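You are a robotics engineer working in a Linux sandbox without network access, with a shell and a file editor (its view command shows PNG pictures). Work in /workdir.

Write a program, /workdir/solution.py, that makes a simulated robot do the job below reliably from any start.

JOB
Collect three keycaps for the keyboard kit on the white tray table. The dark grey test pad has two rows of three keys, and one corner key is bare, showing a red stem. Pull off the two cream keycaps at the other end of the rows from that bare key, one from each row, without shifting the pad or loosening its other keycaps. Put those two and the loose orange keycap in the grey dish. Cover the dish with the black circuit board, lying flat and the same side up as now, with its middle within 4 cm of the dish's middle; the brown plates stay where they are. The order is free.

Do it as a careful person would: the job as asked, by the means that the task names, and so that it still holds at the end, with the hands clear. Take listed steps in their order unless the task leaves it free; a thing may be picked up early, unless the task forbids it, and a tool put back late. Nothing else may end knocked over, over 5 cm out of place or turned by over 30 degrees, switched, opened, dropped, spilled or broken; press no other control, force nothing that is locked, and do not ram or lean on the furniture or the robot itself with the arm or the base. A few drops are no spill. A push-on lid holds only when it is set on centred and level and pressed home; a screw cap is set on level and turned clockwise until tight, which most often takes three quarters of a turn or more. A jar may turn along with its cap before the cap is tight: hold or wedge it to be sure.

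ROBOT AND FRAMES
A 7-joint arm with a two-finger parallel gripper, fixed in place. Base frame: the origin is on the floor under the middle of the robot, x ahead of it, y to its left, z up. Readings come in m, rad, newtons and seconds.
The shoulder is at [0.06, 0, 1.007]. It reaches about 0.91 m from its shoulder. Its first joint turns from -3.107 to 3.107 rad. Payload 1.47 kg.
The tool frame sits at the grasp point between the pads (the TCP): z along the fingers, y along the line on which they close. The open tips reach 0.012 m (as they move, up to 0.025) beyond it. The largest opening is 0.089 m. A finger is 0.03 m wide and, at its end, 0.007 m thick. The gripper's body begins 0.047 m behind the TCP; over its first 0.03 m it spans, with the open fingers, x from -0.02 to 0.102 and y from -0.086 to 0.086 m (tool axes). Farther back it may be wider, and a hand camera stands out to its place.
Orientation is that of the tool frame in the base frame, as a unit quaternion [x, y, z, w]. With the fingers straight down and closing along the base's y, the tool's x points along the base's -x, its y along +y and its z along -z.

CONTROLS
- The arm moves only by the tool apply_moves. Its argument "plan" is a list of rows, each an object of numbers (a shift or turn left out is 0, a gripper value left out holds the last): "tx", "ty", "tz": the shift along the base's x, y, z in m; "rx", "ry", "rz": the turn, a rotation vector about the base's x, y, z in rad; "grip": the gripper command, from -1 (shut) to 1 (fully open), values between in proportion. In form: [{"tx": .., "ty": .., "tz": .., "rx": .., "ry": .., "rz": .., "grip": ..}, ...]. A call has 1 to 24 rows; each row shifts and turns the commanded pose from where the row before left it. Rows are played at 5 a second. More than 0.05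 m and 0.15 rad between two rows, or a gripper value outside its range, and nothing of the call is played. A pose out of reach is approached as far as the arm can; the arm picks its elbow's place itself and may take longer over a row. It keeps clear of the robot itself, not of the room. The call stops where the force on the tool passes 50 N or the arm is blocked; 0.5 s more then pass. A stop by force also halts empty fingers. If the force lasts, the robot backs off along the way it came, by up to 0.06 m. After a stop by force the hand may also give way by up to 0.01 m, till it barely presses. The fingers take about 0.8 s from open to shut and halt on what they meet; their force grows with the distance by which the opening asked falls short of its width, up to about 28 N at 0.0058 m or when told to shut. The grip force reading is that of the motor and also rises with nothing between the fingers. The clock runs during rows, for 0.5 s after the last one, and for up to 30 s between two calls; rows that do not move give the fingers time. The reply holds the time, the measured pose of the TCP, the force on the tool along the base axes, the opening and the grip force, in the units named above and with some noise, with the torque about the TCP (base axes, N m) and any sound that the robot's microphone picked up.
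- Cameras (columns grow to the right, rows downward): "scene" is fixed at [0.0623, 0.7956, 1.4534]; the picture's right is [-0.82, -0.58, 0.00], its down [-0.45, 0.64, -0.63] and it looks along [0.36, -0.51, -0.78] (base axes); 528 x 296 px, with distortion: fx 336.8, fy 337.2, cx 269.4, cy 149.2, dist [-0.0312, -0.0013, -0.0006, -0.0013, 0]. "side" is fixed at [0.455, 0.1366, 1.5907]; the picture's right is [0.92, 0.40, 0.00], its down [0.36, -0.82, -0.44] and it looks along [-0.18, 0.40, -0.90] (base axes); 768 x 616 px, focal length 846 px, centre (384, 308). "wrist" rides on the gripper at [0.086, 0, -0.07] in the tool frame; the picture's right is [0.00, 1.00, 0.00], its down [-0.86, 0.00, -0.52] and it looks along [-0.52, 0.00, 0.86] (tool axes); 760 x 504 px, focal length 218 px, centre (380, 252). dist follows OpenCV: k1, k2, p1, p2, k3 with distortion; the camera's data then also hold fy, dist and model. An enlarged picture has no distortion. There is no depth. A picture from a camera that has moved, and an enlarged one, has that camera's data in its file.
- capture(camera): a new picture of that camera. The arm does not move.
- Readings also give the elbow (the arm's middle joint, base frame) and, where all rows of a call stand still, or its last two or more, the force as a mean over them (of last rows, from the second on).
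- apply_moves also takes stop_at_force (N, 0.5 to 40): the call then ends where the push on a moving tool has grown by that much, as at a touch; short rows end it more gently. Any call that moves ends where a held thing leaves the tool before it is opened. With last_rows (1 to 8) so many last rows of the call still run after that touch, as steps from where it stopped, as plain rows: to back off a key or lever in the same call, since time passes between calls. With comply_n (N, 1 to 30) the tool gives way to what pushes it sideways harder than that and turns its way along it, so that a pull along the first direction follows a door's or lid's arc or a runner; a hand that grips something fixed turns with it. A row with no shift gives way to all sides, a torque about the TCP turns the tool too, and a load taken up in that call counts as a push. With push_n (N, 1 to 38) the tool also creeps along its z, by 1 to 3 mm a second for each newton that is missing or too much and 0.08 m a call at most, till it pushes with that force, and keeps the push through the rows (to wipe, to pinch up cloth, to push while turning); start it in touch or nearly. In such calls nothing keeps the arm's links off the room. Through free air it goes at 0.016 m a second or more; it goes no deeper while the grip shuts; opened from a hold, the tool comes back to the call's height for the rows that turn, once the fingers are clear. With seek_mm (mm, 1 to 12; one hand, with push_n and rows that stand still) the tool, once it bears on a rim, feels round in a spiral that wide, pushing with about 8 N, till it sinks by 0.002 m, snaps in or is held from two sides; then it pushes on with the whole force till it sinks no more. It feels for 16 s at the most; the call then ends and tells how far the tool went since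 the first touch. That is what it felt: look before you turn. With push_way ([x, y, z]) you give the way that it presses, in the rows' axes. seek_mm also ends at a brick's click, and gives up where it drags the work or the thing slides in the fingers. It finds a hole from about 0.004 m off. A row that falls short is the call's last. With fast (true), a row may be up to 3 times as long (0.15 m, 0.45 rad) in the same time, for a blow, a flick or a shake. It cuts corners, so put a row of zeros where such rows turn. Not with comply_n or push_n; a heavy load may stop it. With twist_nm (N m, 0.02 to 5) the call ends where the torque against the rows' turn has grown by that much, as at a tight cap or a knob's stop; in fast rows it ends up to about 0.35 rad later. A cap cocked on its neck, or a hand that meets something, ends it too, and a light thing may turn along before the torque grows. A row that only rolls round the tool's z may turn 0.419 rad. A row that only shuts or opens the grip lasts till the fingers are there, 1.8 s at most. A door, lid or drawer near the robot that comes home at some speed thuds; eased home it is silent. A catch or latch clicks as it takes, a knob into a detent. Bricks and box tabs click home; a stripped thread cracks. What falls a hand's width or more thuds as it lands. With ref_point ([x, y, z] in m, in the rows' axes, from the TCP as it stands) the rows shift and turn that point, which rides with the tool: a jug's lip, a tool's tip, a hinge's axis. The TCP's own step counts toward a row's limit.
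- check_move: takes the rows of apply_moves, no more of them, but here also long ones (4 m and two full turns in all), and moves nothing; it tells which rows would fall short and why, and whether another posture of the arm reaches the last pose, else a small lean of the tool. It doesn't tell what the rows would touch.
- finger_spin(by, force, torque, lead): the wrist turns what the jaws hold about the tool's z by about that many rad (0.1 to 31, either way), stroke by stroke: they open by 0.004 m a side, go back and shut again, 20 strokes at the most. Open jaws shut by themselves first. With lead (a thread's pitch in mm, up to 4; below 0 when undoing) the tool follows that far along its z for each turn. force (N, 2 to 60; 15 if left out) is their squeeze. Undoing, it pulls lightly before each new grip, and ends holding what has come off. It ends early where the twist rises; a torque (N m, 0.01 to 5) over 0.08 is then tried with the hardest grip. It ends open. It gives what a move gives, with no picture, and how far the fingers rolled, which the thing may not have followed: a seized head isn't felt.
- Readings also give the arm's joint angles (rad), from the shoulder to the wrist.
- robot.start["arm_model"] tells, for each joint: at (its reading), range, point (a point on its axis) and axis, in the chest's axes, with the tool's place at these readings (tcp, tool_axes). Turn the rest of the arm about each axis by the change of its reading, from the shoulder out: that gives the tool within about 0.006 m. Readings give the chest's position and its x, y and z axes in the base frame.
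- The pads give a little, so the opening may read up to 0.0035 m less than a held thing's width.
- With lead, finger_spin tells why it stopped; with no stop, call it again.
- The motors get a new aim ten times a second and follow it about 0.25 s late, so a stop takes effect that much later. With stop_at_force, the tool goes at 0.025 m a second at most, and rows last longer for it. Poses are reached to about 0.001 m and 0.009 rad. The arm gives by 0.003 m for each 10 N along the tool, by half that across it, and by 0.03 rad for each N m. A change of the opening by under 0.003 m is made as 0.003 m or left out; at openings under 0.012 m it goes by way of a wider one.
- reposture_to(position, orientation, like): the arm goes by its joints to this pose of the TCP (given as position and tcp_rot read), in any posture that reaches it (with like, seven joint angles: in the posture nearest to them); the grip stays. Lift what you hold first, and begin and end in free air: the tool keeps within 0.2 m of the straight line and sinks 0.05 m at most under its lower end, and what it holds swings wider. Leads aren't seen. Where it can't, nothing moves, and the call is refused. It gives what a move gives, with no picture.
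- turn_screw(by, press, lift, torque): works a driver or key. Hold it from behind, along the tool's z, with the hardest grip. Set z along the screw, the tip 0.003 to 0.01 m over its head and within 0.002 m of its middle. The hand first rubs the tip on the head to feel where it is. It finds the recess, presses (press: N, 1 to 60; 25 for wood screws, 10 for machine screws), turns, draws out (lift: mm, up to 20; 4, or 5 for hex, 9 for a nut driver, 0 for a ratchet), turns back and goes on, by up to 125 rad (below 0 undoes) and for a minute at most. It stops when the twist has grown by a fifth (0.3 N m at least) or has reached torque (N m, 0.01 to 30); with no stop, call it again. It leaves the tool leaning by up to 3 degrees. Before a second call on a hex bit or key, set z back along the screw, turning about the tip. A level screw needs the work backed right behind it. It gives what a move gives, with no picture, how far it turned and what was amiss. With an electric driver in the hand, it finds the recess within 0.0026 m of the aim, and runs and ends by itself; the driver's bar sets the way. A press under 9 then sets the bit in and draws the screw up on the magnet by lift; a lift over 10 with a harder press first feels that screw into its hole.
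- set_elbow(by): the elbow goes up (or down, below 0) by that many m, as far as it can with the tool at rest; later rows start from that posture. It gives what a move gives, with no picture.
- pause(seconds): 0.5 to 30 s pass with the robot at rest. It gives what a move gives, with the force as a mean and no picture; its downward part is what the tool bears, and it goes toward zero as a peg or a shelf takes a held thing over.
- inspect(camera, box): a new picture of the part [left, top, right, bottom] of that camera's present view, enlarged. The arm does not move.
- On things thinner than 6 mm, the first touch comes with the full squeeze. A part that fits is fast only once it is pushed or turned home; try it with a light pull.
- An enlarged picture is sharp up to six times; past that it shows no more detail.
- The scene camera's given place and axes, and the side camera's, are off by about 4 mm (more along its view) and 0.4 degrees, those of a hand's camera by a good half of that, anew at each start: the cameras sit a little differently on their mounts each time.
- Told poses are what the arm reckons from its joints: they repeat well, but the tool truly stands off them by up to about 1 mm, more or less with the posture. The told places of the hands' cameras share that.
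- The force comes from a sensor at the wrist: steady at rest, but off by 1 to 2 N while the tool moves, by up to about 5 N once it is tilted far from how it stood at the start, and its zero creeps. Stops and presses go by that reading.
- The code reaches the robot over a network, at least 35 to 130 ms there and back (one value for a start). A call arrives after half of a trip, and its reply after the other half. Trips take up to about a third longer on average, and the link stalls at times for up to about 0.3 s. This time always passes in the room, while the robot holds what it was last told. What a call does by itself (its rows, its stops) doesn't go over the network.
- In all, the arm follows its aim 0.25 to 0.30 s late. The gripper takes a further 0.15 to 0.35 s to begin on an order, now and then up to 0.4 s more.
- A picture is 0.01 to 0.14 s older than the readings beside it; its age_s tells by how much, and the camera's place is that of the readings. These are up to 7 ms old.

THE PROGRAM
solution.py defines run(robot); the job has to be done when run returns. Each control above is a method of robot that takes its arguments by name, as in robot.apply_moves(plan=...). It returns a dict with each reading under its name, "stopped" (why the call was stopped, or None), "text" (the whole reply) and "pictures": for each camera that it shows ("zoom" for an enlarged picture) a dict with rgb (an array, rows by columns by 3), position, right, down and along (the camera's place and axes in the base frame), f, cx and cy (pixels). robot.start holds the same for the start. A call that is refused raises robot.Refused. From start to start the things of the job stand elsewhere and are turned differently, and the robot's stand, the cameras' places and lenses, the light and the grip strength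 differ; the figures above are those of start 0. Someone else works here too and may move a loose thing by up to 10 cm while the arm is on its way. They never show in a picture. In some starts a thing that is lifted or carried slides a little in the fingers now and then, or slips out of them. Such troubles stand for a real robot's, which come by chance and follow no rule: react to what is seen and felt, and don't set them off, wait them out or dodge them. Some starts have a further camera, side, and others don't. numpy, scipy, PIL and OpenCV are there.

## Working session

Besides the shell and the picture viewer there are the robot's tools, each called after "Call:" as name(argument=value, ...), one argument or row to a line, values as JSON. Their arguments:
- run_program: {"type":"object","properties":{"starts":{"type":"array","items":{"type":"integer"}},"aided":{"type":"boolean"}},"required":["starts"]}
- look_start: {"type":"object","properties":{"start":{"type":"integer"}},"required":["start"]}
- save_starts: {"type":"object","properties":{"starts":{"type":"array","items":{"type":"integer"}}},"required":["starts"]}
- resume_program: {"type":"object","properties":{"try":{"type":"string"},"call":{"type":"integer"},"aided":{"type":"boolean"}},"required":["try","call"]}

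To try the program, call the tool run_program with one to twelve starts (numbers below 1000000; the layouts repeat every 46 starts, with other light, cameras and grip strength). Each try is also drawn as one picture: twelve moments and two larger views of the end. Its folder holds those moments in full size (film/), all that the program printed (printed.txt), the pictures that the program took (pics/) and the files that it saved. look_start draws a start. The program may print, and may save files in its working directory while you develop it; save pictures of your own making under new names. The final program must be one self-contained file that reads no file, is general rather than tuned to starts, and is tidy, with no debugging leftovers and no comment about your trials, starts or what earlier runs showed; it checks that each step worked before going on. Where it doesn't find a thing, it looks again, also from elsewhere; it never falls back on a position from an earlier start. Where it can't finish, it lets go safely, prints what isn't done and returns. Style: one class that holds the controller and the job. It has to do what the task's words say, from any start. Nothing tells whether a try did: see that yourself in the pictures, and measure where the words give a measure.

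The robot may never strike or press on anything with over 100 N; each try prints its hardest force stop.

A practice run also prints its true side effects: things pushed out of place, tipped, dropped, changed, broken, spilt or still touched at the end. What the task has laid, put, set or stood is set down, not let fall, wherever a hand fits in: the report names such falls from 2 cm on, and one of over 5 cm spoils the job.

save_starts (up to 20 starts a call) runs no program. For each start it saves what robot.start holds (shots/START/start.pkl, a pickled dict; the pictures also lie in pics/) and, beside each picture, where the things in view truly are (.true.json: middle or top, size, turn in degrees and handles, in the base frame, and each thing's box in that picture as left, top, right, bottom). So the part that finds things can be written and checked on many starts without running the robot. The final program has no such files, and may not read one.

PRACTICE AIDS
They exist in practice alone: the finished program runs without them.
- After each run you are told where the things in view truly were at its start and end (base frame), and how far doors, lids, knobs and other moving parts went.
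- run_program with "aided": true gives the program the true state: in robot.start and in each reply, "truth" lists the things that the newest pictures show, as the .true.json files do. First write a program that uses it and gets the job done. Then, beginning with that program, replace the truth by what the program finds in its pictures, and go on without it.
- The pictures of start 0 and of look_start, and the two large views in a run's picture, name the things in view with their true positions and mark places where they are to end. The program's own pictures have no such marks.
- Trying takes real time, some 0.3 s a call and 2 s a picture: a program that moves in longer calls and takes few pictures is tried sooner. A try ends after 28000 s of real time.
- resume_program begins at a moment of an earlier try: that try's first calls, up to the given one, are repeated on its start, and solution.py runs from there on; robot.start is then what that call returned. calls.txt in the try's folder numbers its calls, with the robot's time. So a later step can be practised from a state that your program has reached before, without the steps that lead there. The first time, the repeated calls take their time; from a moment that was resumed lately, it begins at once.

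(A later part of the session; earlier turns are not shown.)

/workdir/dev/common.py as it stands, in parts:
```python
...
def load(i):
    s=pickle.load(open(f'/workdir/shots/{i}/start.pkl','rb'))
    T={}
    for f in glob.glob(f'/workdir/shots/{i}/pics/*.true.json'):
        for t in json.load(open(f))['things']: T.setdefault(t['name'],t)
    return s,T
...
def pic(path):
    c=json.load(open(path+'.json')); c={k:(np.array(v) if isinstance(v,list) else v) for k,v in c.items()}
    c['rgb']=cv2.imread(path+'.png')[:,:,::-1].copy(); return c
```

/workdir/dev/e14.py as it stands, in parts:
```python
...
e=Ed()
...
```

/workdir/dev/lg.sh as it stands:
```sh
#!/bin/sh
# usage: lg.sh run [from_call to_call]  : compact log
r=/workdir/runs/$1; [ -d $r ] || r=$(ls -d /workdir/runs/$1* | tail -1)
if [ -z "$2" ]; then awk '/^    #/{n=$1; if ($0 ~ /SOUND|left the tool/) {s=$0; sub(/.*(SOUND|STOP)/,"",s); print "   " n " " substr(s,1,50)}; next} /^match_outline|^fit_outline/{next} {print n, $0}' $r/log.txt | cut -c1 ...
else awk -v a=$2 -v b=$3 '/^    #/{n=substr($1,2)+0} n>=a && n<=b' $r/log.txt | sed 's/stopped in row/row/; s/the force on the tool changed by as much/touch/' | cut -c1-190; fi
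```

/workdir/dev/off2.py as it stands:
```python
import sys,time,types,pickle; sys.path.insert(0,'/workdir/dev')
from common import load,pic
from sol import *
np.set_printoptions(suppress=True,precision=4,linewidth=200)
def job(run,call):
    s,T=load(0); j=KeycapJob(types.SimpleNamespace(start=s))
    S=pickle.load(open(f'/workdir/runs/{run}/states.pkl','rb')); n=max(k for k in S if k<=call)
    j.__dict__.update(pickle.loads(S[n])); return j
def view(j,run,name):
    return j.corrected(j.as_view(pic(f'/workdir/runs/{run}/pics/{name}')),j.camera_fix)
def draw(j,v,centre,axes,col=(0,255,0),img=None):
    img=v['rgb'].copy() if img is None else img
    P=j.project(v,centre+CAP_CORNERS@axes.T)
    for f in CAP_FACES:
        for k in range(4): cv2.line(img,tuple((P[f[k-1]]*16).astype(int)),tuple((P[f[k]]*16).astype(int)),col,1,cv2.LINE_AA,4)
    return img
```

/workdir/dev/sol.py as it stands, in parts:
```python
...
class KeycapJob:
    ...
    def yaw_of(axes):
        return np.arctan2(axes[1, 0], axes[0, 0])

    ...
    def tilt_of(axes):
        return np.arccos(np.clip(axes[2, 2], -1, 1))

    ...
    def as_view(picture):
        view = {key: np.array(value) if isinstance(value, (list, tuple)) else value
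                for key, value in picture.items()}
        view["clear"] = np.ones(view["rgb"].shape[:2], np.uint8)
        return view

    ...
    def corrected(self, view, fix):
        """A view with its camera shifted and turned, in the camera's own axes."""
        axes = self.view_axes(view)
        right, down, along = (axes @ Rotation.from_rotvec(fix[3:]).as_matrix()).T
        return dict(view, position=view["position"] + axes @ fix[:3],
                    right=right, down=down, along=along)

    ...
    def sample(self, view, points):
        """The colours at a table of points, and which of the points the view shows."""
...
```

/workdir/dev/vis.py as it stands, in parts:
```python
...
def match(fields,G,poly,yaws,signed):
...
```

```bash
cd /workdir; sed -n 699,832p dev/sol.py; sh dev/lg.sh 088_start220 44 72 | cut -c1-140
```

```text
    # ------------------------------------------------------------------- the pad

    @staticmethod
    def redness(image):
        red, green, blue = np.moveaxis(np.log(image + 6), -1, 0)
        return red - np.maximum(green, blue) - 0.8 * np.abs(green - blue)

    def spot_pad(self, view, least_score):
        """The pad's rough pose in a wide view, from a red stem beside light caps on a dark case."""
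        spacing = 0.001
        places = self.grid(self.lifted(self.tray[0], self.level + PAD_HEIGHT + KEY_HEIGHT), 0.28, spacing)
        image, seen = self.sample(view, places)
        seen &= self.box_distance(places, self.tray, TRAY_HALF) < 0.02
        red = cv2.GaussianBlur(self.redness(image), (0, 0), 1.2) * seen
        shade = np.log(cv2.blur(image.mean(2), (7, 7)) + 10)
        case = np.array([(x, y) for x in np.arange(-0.03, 0.031, 0.01) for y in (0.028, 0.058)]
                        + [(x, y) for x in (-0.036, 0.036) for y in np.arange(-0.01, 0.03, 0.01)])
        turns = np.array([self.yawed(yaw) for yaw in np.radians(np.arange(0, 360, 3))])
        layout = np.einsum("aij,nj->ani", turns[:, :2, :2], np.vstack([OTHER_KEYS, case]) - BARE_KEY)
        best = (least_score, None)
        for row, column in np.argwhere((red == cv2.dilate(red, np.ones((9, 9)))) & (red > 0.25)):
            for nudge in self.grid(np.zeros(3), 0.002, 0.002).reshape(-1, 3):
                index = np.round((layout + nudge[:2]) / spacing).astype(int) + (column, row)
                index = np.clip(index, 0, len(shade) - 1)
                caps, dark = np.split(shade[index[..., 1], index[..., 0]], [len(OTHER_KEYS)], 1)
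                scores = ((caps.min(1) + caps.mean(1)) / 2 - np.percentile(dark, 90, axis=1)
                          + min(red[row, column], 0.5))
                if scores.max() > best[0]:
                    axes = turns[np.argmax(scores)]
                    best = (scores.max(), (places[row, column] + nudge - axes @ self.lifted(BARE_KEY), axes))
        return best[1]

    def find_legends(self, view, with_ends):
        """The pixels of the digits that a view shows on the pad, and their keys."""
        spacing = 0.00015
        places = self.grid(self.pad[0], 0.042, spacing, self.pad[1])
        image, seen = self.sample(view, places)
        shade = cv2.GaussianBlur(image.mean(2), (0, 0), 1.0)
        paper = cv2.morphologyEx(shade, cv2.MORPH_CLOSE, cv2.getStructuringElement(cv2.MORPH_ELLIPSE, (17, 17)))
        ink = 1 - shade / (paper + 1)
        count, labels, stats, _ = cv2.connectedComponentsWithStats((ink > 0.22).astype(np.uint8))
        light, digits = np.percentile(paper, 90), []
        for label in range(1, count):
            width, height = stats[label, 2:4] * spacing
            if 0.0025 < width < 0.008 and 0.0045 < height < 0.009 and stats[label, 4] * spacing ** 2 > 4e-6:
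                blot = cv2.dilate((labels == label).astype(np.uint8), np.ones((5, 5), np.uint8)) > 0
                ground = paper[blot]
                if ground.min() > 0.6 * ground.max() and ground.mean() > 0.45 * light and seen[blot].all():
                    digits.append(np.average(places[blot], 0, np.maximum(ink[blot] - 0.08, 0)))
        keys = np.vstack([END_KEYS, OTHER_KEYS])
        offsets = ((np.reshape(digits, (-1, 3)) - self.pad[0]) @ self.pad[1])[:, None, :2] - keys
        shifts = sorted(offsets.reshape(-1, 2), key=np.linalg.norm)
        pairs = max((np.argwhere(np.linalg.norm(offsets - shift, axis=2) < 0.003)
                     for shift in shifts if np.linalg.norm(shift) < 0.016), key=len, default=np.zeros((0, 2), int))
        if not with_ends:
            pairs = pairs[pairs[:, 1] >= len(END_KEYS)]
        return self.project(view, np.reshape(digits, (-1, 3))[pairs[:, 0]]), keys[pairs[:, 1]]

    def fit_pad(self, sightings):
        """Fit the pad's pose together with the wrist camera's true place on its mount.

        Returns the usual misfit of the digits, the pose and the change to the camera.
        """
        def moved(change):
            return self.pad[0] + change[6:9], Rotation.from_rotvec(change[9:]).as_matrix() @ self.pad[1]

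        def misfit(change):
            gaps = [self.onto_plane(self.corrected(view, change[:6]), pixels, moved(change)) - keys
                    for view, pixels, keys in sightings]
            return np.r_[np.vstack(gaps).ravel() / 0.0002,
                         (self.camera_fix + change[:6]) / ([0.002] * 3 + [0.004] * 3)]

        fit = least_squares(misfit, np.zeros(12), x_scale=0.001)
        fit = least_squares(misfit, fit.x, x_scale=0.001, loss="cauchy", f_scale=1.5)
        return 0.0002 * np.median(np.abs(fit.fun[:-6])), moved(fit.x), fit.x[:6]

    def measure_pad(self):
        """Look at the keys from three sides; this also calibrates the wrist camera."""
        self.pad = self.spot_pad(self.view_of_pad(0.12, 0.1), 1.0) or self.pad
        middle, yaw = self.pad[0], self.yaw_of(self.pad[1])
        side = min((1, -1), key=lambda side: self.wrist_turn(middle, yaw)[1]
                   + 9 * self.crosses_stop(middle, yaw, side * np.pi))
        sightings = []
        for turn, height in ((0, 0.12), (0, 0.06), (np.pi / 2, 0.06), (np.pi, 0.06)):
            self.travel(self.within_reach(middle + height * UP), self.tool(self.yawed(yaw + side * turn)))
            view = self.look(middle, 0.05)
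            pixels, keys = self.find_legends(view, self.pad_is_whole)
            if len(keys) >= 3:
                sightings.append((view, pixels, keys))
        if len(sightings) < 3:
            return False
        misfit, pose, change = self.fit_pad(sightings)
        if misfit > 0.0004:
            return False
        self.camera_fix = self.camera_fix + change
        # No picture tells how high the camera sits on the hand, but a touch of the case does.
        error = self.feel_height(pose[0] + pose[1] @ (-0.012, 0.034, -KEY_HEIGHT), pose[1], 0.014)
        self.pad = pose[0] + error * UP, pose[1]
        self.camera_fix[:3] -= error * self.mount[1][2]
        return True

    def crosses_stop(self, position, heading, turn):
        """Whether the last joint would meet its stop in a turn that starts at a heading."""
        joint = self.wrap(np.arctan2(*(position - self.shoulder())[1::-1]) - heading - np.pi)
        return abs(joint - turn) > np.pi

    def track_pad(self, view, least):
        """Follow a small shift or turn of the pad in a close view. Returns whether it is still there."""
        pixels, keys = self.find_legends(view, self.pad_is_whole)
        if len(keys) < least:
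            return False
        seen = self.onto_plane(view, pixels, self.pad)
        angle = np.angle(np.vdot(*((points - points.mean(0)) @ [1, 1j] for points in (keys, seen))))
        turn = self.yawed(angle if len(keys) >= 3 and abs(angle) > 0.025 else 0.0)
        shifts = seen - keys @ turn[:2, :2].T
        shift = np.median(shifts, axis=0)
        if np.linalg.norm(shift) > 0.007 or np.median(np.linalg.norm(shifts - shift, axis=1)) > 0.0008:
            return False
        self.pad = self.pad[0] + self.pad[1] @ self.lifted(shift), self.pad[1] @ turn
        return True

    def find_pad(self):
        """Find and measure the pad. Returns a close view of its keys, or None."""
        known = self.pad
        if known:
            view = self.view_of_pad(0.08, 0.05)
            if self.track_pad(view, 3):
                return view
        for wide in self.surveys():
            self.pad = self.spot_pad(wide, 0.6)
            if self.pad and self.measure_pad():
                view = self.view_of_pad(0.08, 0.05)
                self.stem_area = self.red_area(view, self.pad_point(BARE_KEY, -STEM_DEPTH))
                if self.stem_area > 5e-6:
    #44 apply5 t72 p[0.4864, 0.425, 0.8497] F[-0.6, -0.1, -0.1] M[0.02, -0.08, 0.0] w0.0595 g0 j7 0.50
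    #45 inspect {'camera': 'wrist', 'box': [309, 121, 450, 261]}
track_pad -> True
red_area -> 0.0000
red_area -> 0.0000
read_keys -> ()
    #46 apply2 t74 p[0.4861, 0.4252, 0.8498] F[-0.48, -0.21, -0.2] M[0.02, -0.09, 0.0] w0.0429 g0 j7 0.50
    #47 apply3 t75 p[0.4946, 0.4246, 0.8128] F[-0.4, -0.2, 0.1] M[0.03, -0.07, 0.0] w0.0429 g0 j7 0.47
    #48 inspect {'camera': 'wrist', 'box': [302, 153, 456, 294]}
track_pad -> True
    #49 apply3 t77 p[0.4934, 0.4251, 0.7976] F[-0.2, -0.3, 0.0] M[0.04, -0.03, 0.0] w0.0429 g0 j7 0.47
    #50 pause t78 p[0.4934, 0.4251, 0.7979] F[-0.29, -0.22, 0.04] M[0.02, -0.04, 0.01] w0.0429 g0 j7 0.47
lower_to_keys -> [0.4938, 0.4252, 0.7559]
    #51 apply8 t80 p[0.4926, 0.4244, 0.7828] F[-0.2, -0.3, 0.1] M[0.06, -0.05, 0.0] w0.0429 g0 j7 0.46
    #52 apply12 t82 p[0.4931, 0.4252, 0.7799] F[-0.2, -0.4, 0.3] M[0.07, -0.04, 0.0] w0.0429 g0 j7 0.46 STOP row 9: touch a
touch_down -> 0.0005
    #53 apply2 t88 p[0.4932, 0.425, 0.7805] F[0.3, -1.72, 1.69] M[-0.06, -0.01, -0.01] w0.0365 g23 j7 0.46 SOUND pop, pop
      TRUTH keycap four ([0.501, 0.416, 0.766], 0.0, 2)
      TRUTH keycap one ([0.501, 0.435, 0.767], 1.0, 9)
    #54 apply3 t89 p[0.4932, 0.425, 0.7805] F[-1.9, -3.0, 7.3] M[-0.23, 0.06, -0.02] w0.0365 g23 j7 0.46
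    #55 apply3 t91 p[0.4915, 0.4249, 0.7809] F[0.5, -0.4, 0.7] M[-0.04, 0.11, -0.01] w0.0365 g24 j7 0.48 STOP row 3: the held thing left the
    #56 apply2 t92 p[0.4925, 0.4258, 0.781] F[-0.23, -0.36, -0.01] M[0.03, -0.06, 0.0] w0.0432 g0 j7 0.48
      TRUTH keycap four ([0.501, 0.417, 0.767], 1.0, 0)
      TRUTH keycap one ([0.501, 0.436, 0.767], 1.0, 0)
      TRUTH six-key test pad ([0.52, 0.452, 0.751], 0.0, 0)
      TRUTH keycap five ([0.52, 0.417, 0.765], 0.0, 0)
      TRUTH keycap two ([0.52, 0.436, 0.765], 0.0, 0)
    #57 apply5 t94 p[0.4917, 0.425, 0.8058] F[-0.1, -0.2, -0.2] M[0.04, -0.02, 0.0] w0.0432 g0 j7 0.50
loosen_caps -> None
    #58 apply2 t95 p[0.4913, 0.4252, 0.8246] F[-0.3, -0.2, -0.2] M[0.04, -0.05, 0.01] w0.0432 g0 j7 0.51
    #59 apply2 t96 p[0.4914, 0.4252, 0.8247] F[-0.29, -0.22, -0.2] M[0.04, -0.05, 0.01] w0.0600 g0 j7 0.51
    #60 apply2 t97 p[0.4861, 0.4246, 0.8498] F[-0.4, -0.2, -0.2] M[0.04, -0.06, 0.0] w0.0600 g0 j7 0.51
    #61 inspect {'camera': 'wrist', 'box': [310, 121, 450, 261]}
track_pad -> True
red_area -> 0.0000
red_area -> 0.0000
read_keys -> ()
choose_key -> [-0.019, -0.0095]
    #62 apply2 t99 p[0.4862, 0.4246, 0.8496] F[-0.36, -0.26, -0.28] M[0.05, -0.05, 0.0] w0.0232 g0 j7 0.51
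    #63 apply5 t101 p[0.4938, 0.3944, 0.8076] F[0.2, -1.8, -0.3] M[0.27, 0.01, 0.02] w0.0232 g0 j7 -0.17
    #64 inspect {'camera': 'wrist', 'box': [307, 151, 435, 292]}
track_pad -> True
    #65 apply3 t102 p[0.4934, 0.4017, 0.7952] F[0.0, -1.8, -0.2] M[0.25, -0.01, 0.01] w0.0232 g0 j7 -0.19
    #66 pause t103 p[0.4933, 0.4017, 0.7953] F[0.04, -1.86, -0.15] M[0.26, 0.01, 0.02] w0.0232 g0 j7 -0.19
lower_to_keys -> [0.4934, 0.4184, 0.7647]
    #67 apply3 t105 p[0.4937, 0.4051, 0.7895] F[0.3, -1.8, -0.4] M[0.28, 0.03, 0.03] w0.0232 g0 j7 -0.19
    #68 apply16 t108 p[0.493, 0.4077, 0.786] F[0.3, -1.8, 0.2] M[0.25, 0.01, 0.01] w0.0232 g0 j7 -0.20 STOP row 12: touch 
touch_down -> -0.0011
    #69 apply1 t108 p[0.4931, 0.4077, 0.786] F[0.1, -2.0, 1.9] M[0.24, 0.03, 0.03] w0.0232 g0 j7 -0.20
    #70 apply2 t110 p[0.493, 0.408, 0.785] F[-0.02, -2.59, 1.05] M[0.22, 0.02, 0.01] w0.0179 g28 j7 -0.20
      TRUTH keycap four ([0.501, 0.419, 0.767], 0.0, 1)
      TRUTH keycap one ([0.501, 0.439, 0.765], -1.0, 0)
      TRUTH six-key test pad ([0.52, 0.454, 0.751], 0.0, 0)
      TRUTH keycap five ([0.52, 0.419, 0.765], 0.0, 0)
      TRUTH keycap two ([0.52, 0.438, 0.765], 0.0, 0)
pinch_cap -> True
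    #71 apply2 t111 p[0.4929, 0.4081, 0.7878] F[0.1, -2.0, -0.2] M[0.28, 0.0, 0.01] w0.0179 g28 j7 -0.19
      TRUTH keycap four ([0.501, 0.42, 0.769], 0.0, 1)
      TRUTH keycap one ([0.501, 0.439, 0.767], -1.0, 0)
    #72 pause t112 p[0.493, 0.4081, 0.7877] F[0.12, -1.87, -0.26] M[0.27, 0.0, 0.0] w0.0179 g28 j7 -0.19
```

```bash
cd /workdir; cat dev/common.py | head -30; cat runs/088_start220/pics/003_wrist.json 2>/dev/null | cut -c1-600; ls runs/088_start220/pics | grep png | head -20 | tr '\n' ' '; ls -d runs/*/states.pkl | wc -l; ls -d runs/*/states.pkl | cut -d/ -f2 | tr '\n' ' '
```

```text
import json,pickle,glob,os,numpy as np,cv2
def load(i):
    s=pickle.load(open(f'/workdir/shots/{i}/start.pkl','rb'))
    T={}
    for f in glob.glob(f'/workdir/shots/{i}/pics/*.true.json'):
        for t in json.load(open(f))['things']: T.setdefault(t['name'],t)
    return s,T
def project(c,P):
    P=np.atleast_2d(P)-np.array(c['position']); z=P@np.array(c['along']); x=P@np.array(c['right'])/z; y=P@np.array(c['down'])/z
    if 'dist' in c:
        k1,k2,p1,p2,k3=c['dist']; r=x*x+y*y; g=1+k1*r+k2*r*r+k3*r**3
        x,y=x*g+2*p1*x*y+p2*(r+2*x*x), y*g+p1*(r+2*y*y)+2*p2*x*y
    return np.stack([c['f']*x+c['cx'],c.get('fy',c['f'])*y+c['cy']],1),z
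def ortho(c,x0,x1,y0,y1,z,res):
    xs=np.arange(x0,x1,res); ys=np.arange(y1,y0,-res); X,Y=np.meshgrid(xs,ys)
    uv,d=project(c,np.stack([X.ravel(),Y.ravel(),np.full(X.size,z)],1)); uv[d<0.01]=-10
    m=uv.reshape(*X.shape,2).astype(np.float32)
    return cv2.remap(c['rgb'],m[...,0]-.5,m[...,1]-.5,cv2.INTER_CUBIC)
def pic(path):
    c=json.load(open(path+'.json')); c={k:(np.array(v) if isinstance(v,list) else v) for k,v in c.items()}
    c['rgb']=cv2.imread(path+'.png')[:,:,::-1].copy(); return c
{"position": [0.1988, 0.5102, 1.0404], "right": [0.001, 1.0, 0.0002], "down": [0.8551, -0.001, 0.5185], "along": [0.5185, -0.0004, -0.8551], "f": 218.5, "cx": 380.0, "cy": 252.0, "age_s": 0.034}
000_scene.png 000_side.png 000_wrist.png 003_wrist.png 004_zoom.png 007_wrist.png 010_zoom.png 012_zoom.png 014_zoom.png 017_zoom.png 019_zoom.png 033_zoom.png 035_zoom.png 038_zoom.png 050_wrist.png 053_zoom.png 056_zoom.png 059_zoom.png 075_zoom.png 079_zoom.png 97
053_start34 053_start4 054_start4 055_start4 056_start34 057_start14 057_start4 058_start34 059_start34 060_start1 060_start16 060_start2 060_start3 060_start31 060_start5 060_start6 060_start9 061_start16 062_start0 062_start10 062_start14 062_start24 062_start26 062_start28 062_start34 062_start35 062_start41 062_start45 062_start7 062_start8 063_start24 064_start11 064_start13 064_start15 064_start26 064_start29 064_start30 064_start42 064_start43 064_start7 064_start8 065_start50 065_start58 065_start63 065_start64 065_start65 065_start66 065_start67 065_start68 065_start69 065_start71 065_start73 065_start78 066_start78 067_start46 067_start54 067_start56 067_start74 067_start79 067_start82 067_start83 067_start84 067_start85 067_start86 067_start87 067_start90 068_start86 069_start100 069_start102 069_start104 069_start118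 069_start74 069_start92 069_start93 069_start95 071_start204 076_start204 077_start54 078_start204 079_start204 080_start204 081_start204 085_start223 086_start215 086_start31 086_start77 087_start123 087_start204 087_start214 087_start215 087_start31 087_start54 088_start123 088_start204 088_start214 088_start215 088_start220 
```

```bash
cd /workdir; cat > dev/sym.py <<'EOF'
import sys,glob,re,pickle,types; sys.path.insert(0,'/workdir/dev')
from off2 import *
def toolview(j,path):
    c=pic(path); r,d,a=j.mount[1].T
    return j.corrected(j.as_view(dict(c,position=j.mount[0],right=r,down=d,along=a)),j.camera_fix)
def strip(j,v):
    P=np.array([0.012,0,0])+np.arange(-0.06,0.06001,0.0001)[None,:,None]*np.array([0,1,0])+np.arange(0.03,-0.01,-0.0001)[:,None,None]*np.array([0,0,1])
    return j.sample(v,P)[0]
if __name__=="__main__":
    ims=[]
    for run in ('088_start220','088_start123','088_start215'):
        j=job(run,60); print(run,j.camera_fix)
        fs=sorted(glob.glob(f'/workdir/runs/{run}/pics/*_wrist.png'))
        ims.append(strip(j,toolview(j,fs[2][:-4])))
    cv2.imwrite('/workdir/dev/m.png',np.vstack(ims)[:,:,::-1].clip(0,255).astype(np.uint8))
EOF
python3 dev/sym.py
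```

```text
088_start220 [-0.0003 -0.0033  0.0011  0.0036 -0.0006 -0.0001]
088_start123 [-0.0004 -0.0015  0.0035  0.0008  0.0067  0.0022]
088_start215 [-0.0018 -0.0006 -0.0021  0.0007  0.0055  0.0032]
```

View /workdir/dev/m.png

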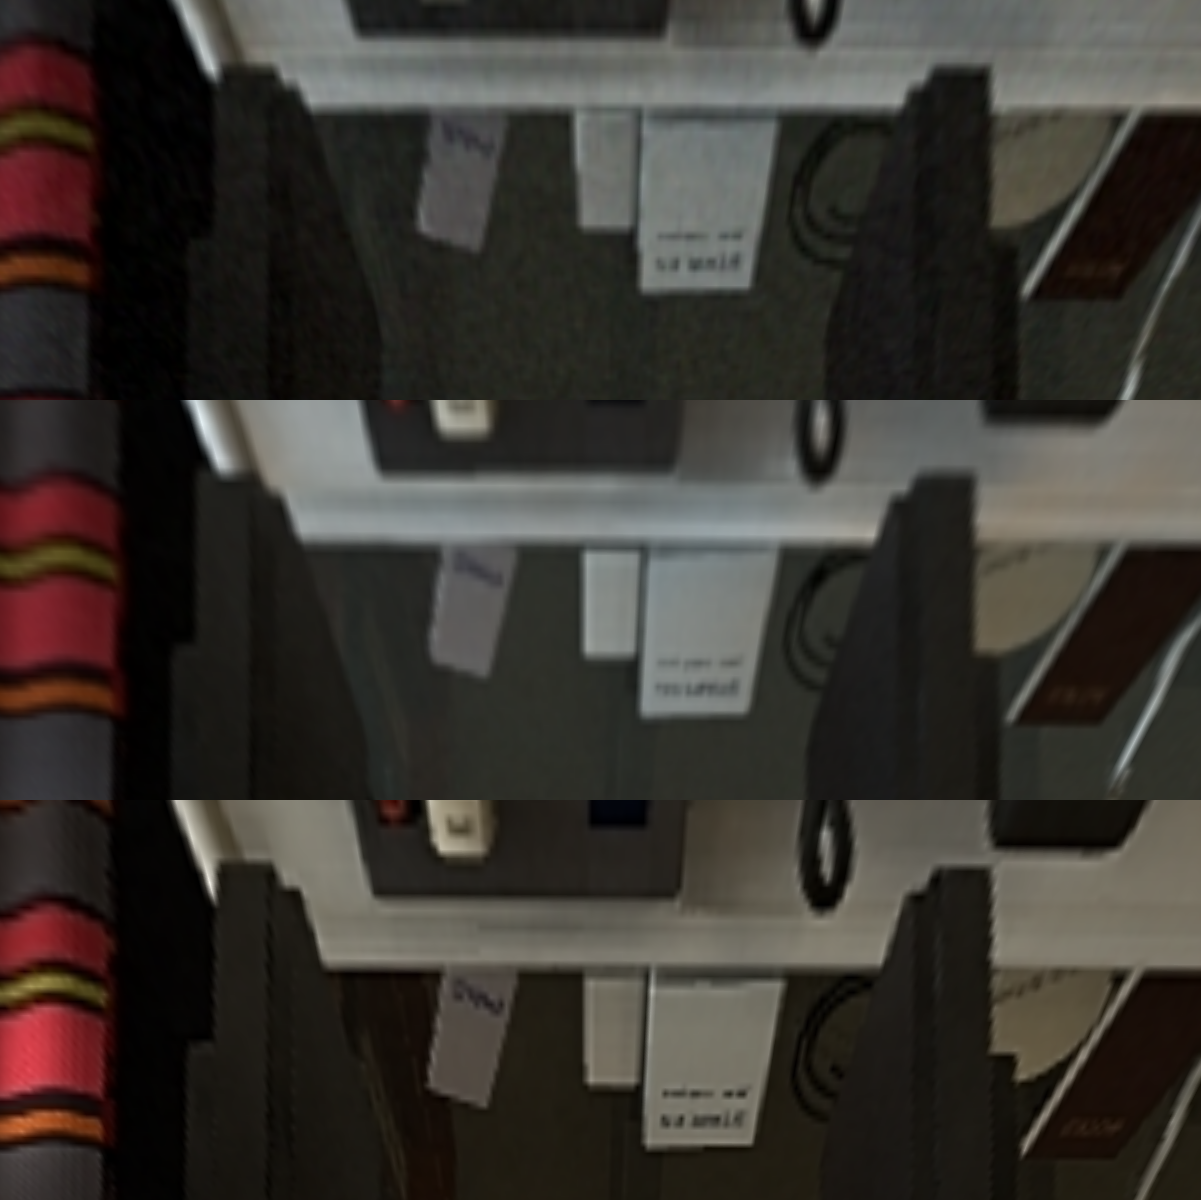

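```bash
cd /workdir; cat > dev/sym2.py <<'EOF'
from sym import *
import os
def midline(img):
    sh=np.log(img.mean(2)+10); g=cv2.Sobel(cv2.GaussianBlur(sh,(0,0),2),-1,1,0)[70:230]
    g=np.tanh(g/0.1)
    best=[]
    for s in range(-60,61):
        a=g[:,150:380]; b=-g[:,::-1][:,150-s:380-s]
        best.append((a*b).sum())
    return (np.argmax(best)-60)*0.00005
rows=[]
for d in sorted(glob.glob('/workdir/runs/0[6-8]*/states.pkl')):
    run=d.split('/')[-2]; L=open(f'/workdir/runs/{run}/log.txt').read().splitlines()
    n=0; ev=[]; sq=None
    for l in L:
        m=re.match(r'    #(\d+)',l)
        if m:
            n=int(m[1])
            if 'pop' in l and sq is None: sq=np.array(eval(re.search(r'p(\[.*?\])',l)[1]))
        elif l.startswith(('read_keys','loosen_caps','pull_cap','lower_to_keys')): ev.append((l.split()[0],n,l))
    names=[e[0] for e in ev]
    if names[:7]!=['read_keys','lower_to_keys','loosen_caps','read_keys','lower_to_keys','pull_cap','read_keys'] or sq is None: continue
    S=pickle.load(open(d,'rb')); pad=lambda n: pickle.loads(S[n])['pad']
    p0,p1,p2=pad(ev[0][1]),pad(ev[3][1]),pad(ev[6][1]); pl=pad(ev[2][1]); pp=pad(ev[5][1])
    rk=[e for e in ev if e[0]=='read_keys']; p3=pad(rk[-1][1])
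    j=job(run,ev[0][1]); fs=sorted(glob.glob(f'/workdir/runs/{run}/pics/*_wrist.png'))[2:]
    ims=np.array([strip(j,toolview(j,f[:-4])) for f in fs])
    ms=[midline(i) for i in ims]
    ac=p0[1][:,1]; hand=(sq-pl[0])@ac if j.tilt_of(p0[1])<0.03 else np.nan
    key=np.array(eval(ev[4][2].split('-> ')[1])); side=np.sign((key-p1[0])@ac)
    rows.append((np.median(ms),hand,(p1[0]-p0[0])@ac,(p2[0]-p1[0])@ac,(p3[0]-p2[0])@ac,(pl[0]-p0[0])@ac,(pp[0]-p1[0])@ac,side*1e-3))
    print(run,'yaw %4.0f'%np.degrees(j.yaw_of(p0[1])),np.round(np.array(rows[-1])*1000,1),'along',np.round((p3[0]-p0[0])@p0[1][:,0]*1000,1))
pickle.dump(np.array(rows)*1000,open('/workdir/dev/sym.pkl','wb'))
EOF
cd dev; python3 sym2.py 2>&1 | tail -80
```

```text
067_start54 yaw   85 [-0.8  0.6 -0.2 -2.1 -0.6  0.  -1.1  1. ] along -1.3
067_start56 yaw  100 [ 2.3 -0.  -0.4 -0.6  0.1  0.1 -0.3  1. ] along -0.8
067_start79 yaw    0 [-0.2 -0.1 -0.8  1.7 -0.4  0.1  0.5 -1. ] along -0.7
067_start82 yaw    0 [ 0.   0.   1.   2.2 -0.5  0.1  0.7 -1. ] along -0.2
067_start83 yaw    0 [ 0.1 -0.2 -0.8 -0.5 -0.3 -0.4 -0.1  1. ] along 0.5
067_start84 yaw    0 [-0.7 -0.2 -0.7 -2.4  0.  -0.3 -0.3  1. ] along -0.1
067_start85 yaw    0 [ 0.7 -0.6  1.   2.1  1.1  0.1  0.9 -1. ] along -1.1
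067_start86 yaw    0 [-0.7  0.7 -0.8  0.2 -0.6  0.1  0.3 -1. ] along -0.6
067_start87 yaw  101 [-0.8  0.3 -0.2 -0.5 -0.2  0.2  0.2  1. ] along -1.0
067_start90 yaw    0 [-1.2  0.5 -0.4  0.6 -0.7  0.7  2.1 -1. ] along -0.3
069_start100 yaw   85 [ 0.7  0.   0.  -0.7 -0.4  0.3 -0.6  1. ] along -0.3
069_start102 yaw  100 [ 0.6  0.5 -0.4 -2.5 -0.4  0.1 -1.   1. ] along -0.5
069_start104 yaw    0 [-0.5 -0.8  0.1  1.9 -0.9 -0.2  0.6 -1. ] along -0.7
069_start118 yaw    0 [-0.5  0.  -0.8  0.1 -1.1 -0.3  0.3 -1. ] along -1.4
069_start74 yaw   89 [ 0.2  0.1  1.2 -0.3  0.   0.2 -0.2  1. ] along 0.3
069_start93 yaw    0 [-0.4 -0.  -0.7  0.8 -1.1 -0.1  0.7 -1. ] along -0.8
069_start95 yaw    0 [-0.2 -0.3 -0.3  2.1 -0.6  0.   0.3 -1. ] along -1.8
071_start204 yaw    0 [-0.5 -0.3 -1.9  1.2 -0.4  0.2  1.3 -1. ] along -0.7
086_start215 yaw    0 [ 0.6 -0.1 -0.8  3.2  0.8  0.   1.6 -1. ] along -1.4
086_start31 yaw    0 [-0.6  0.1 -1.6  0.5 -1.  -0.4  0.7 -1. ] along -1.4
086_start77 yaw    0 [-1.   0.7 -0.5  0.  -1.1  0.2  1.3 -1. ] along -1.1
087_start123 yaw    0 [-1.2  0.3 -1.2  0.6 -1.3  0.2  0.9 -1. ] along -0.2
087_start204 yaw    0 [-1.1 -0.2 -0.7  1.1 -0.5  0.9  0.6 -1. ] along -0.9
087_start214 yaw    0 [-0.8 -0.2 -0.7  0.9 -0.3  0.3  0.8 -1. ] along -0.2
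087_start215 yaw    0 [ 0.4 -0.   0.   1.1  1.4  0.1  0.7 -1. ] along -1.3
087_start31 yaw    0 [-0.8  0.8 -0.6  1.1 -2.  -0.4  0.2 -1. ] along -0.9
087_start54 yaw   85 [-0.8  0.7 -0.1 -0.6  0.4  0.3 -0.2  1. ] along -0.5
088_start123 yaw    0 [-1.3 -0.2 -1.5  0.5 -0.3  0.   0.9 -1. ] along -1.2
088_start204 yaw    0 [-1.1  0.3 -1.   0.8 -0.4  0.3  0.7 -1. ] along -0.5
088_start214 yaw    0 [-0.6  0.6 -0.4  0.6 -0.4  0.3  1.  -1. ] along -1.3
088_start215 yaw    0 [ 0.3  0.   0.9  2.9  1.1  0.2  1.9 -1. ] along -1.4
088_start220 yaw    0 [ 0.4  0.1  1.7  2.8  0.1  0.1  0.6 -1. ] along -0.0
```

```bash
cd /workdir/dev; python3 - <<'EOF'
import pickle,numpy as np
np.set_printoptions(precision=2,suppress=True)
R=pickle.load(open('sym.pkl','rb')); R=R[np.abs(R[:,0])<2]
sym,hand,s1,s2,s3,d1,d2,side=R.T
def reg(y,*X):
    A=np.c_[np.ones(len(y)),np.array(X).T]; c=np.linalg.lstsq(A,y,rcond=None)[0]; return c,'sd',y.std().round(2),'->',(y-A@c).std().round(2)
print('s1',reg(s1,sym,hand,d1)); print('s2',reg(s2,sym,d2,-side)); print('s3',reg(s3,sym))
t=s1+s2+s3; print('total',t.mean(),t.std(),np.abs(t).max(),reg(t,sym,-side)); print('d2',reg(d2,-side,sym))
print('s2+s3 from s1',reg(s2+s3,s1-hand,-side))
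EOF
```

```text
s1 (array([-0.13,  0.85,  0.17,  0.8 ]), 'sd', np.float64(0.82), '->', np.float64(0.64))
s2 (array([0.19, 0.9 , 0.63, 0.94]), 'sd', np.float64(1.4), '->', np.float64(0.67))
s3 (array([-0.08,  0.66]), 'sd', np.float64(0.73), '->', np.float64(0.61))
total -0.07237676264033405 2.1755658612294635 4.928840251784957 (array([0.18, 2.25, 1.26]), 'sd', np.float64(2.18), '->', np.float64(1.48))
d2 (array([ 0.21,  0.63, -0.04]), 'sd', np.float64(0.73), '->', np.float64(0.47))
s2+s3 from s1 (array([0.22, 1.05, 1.16]), 'sd', np.float64(1.72), '->', np.float64(1.02))
```

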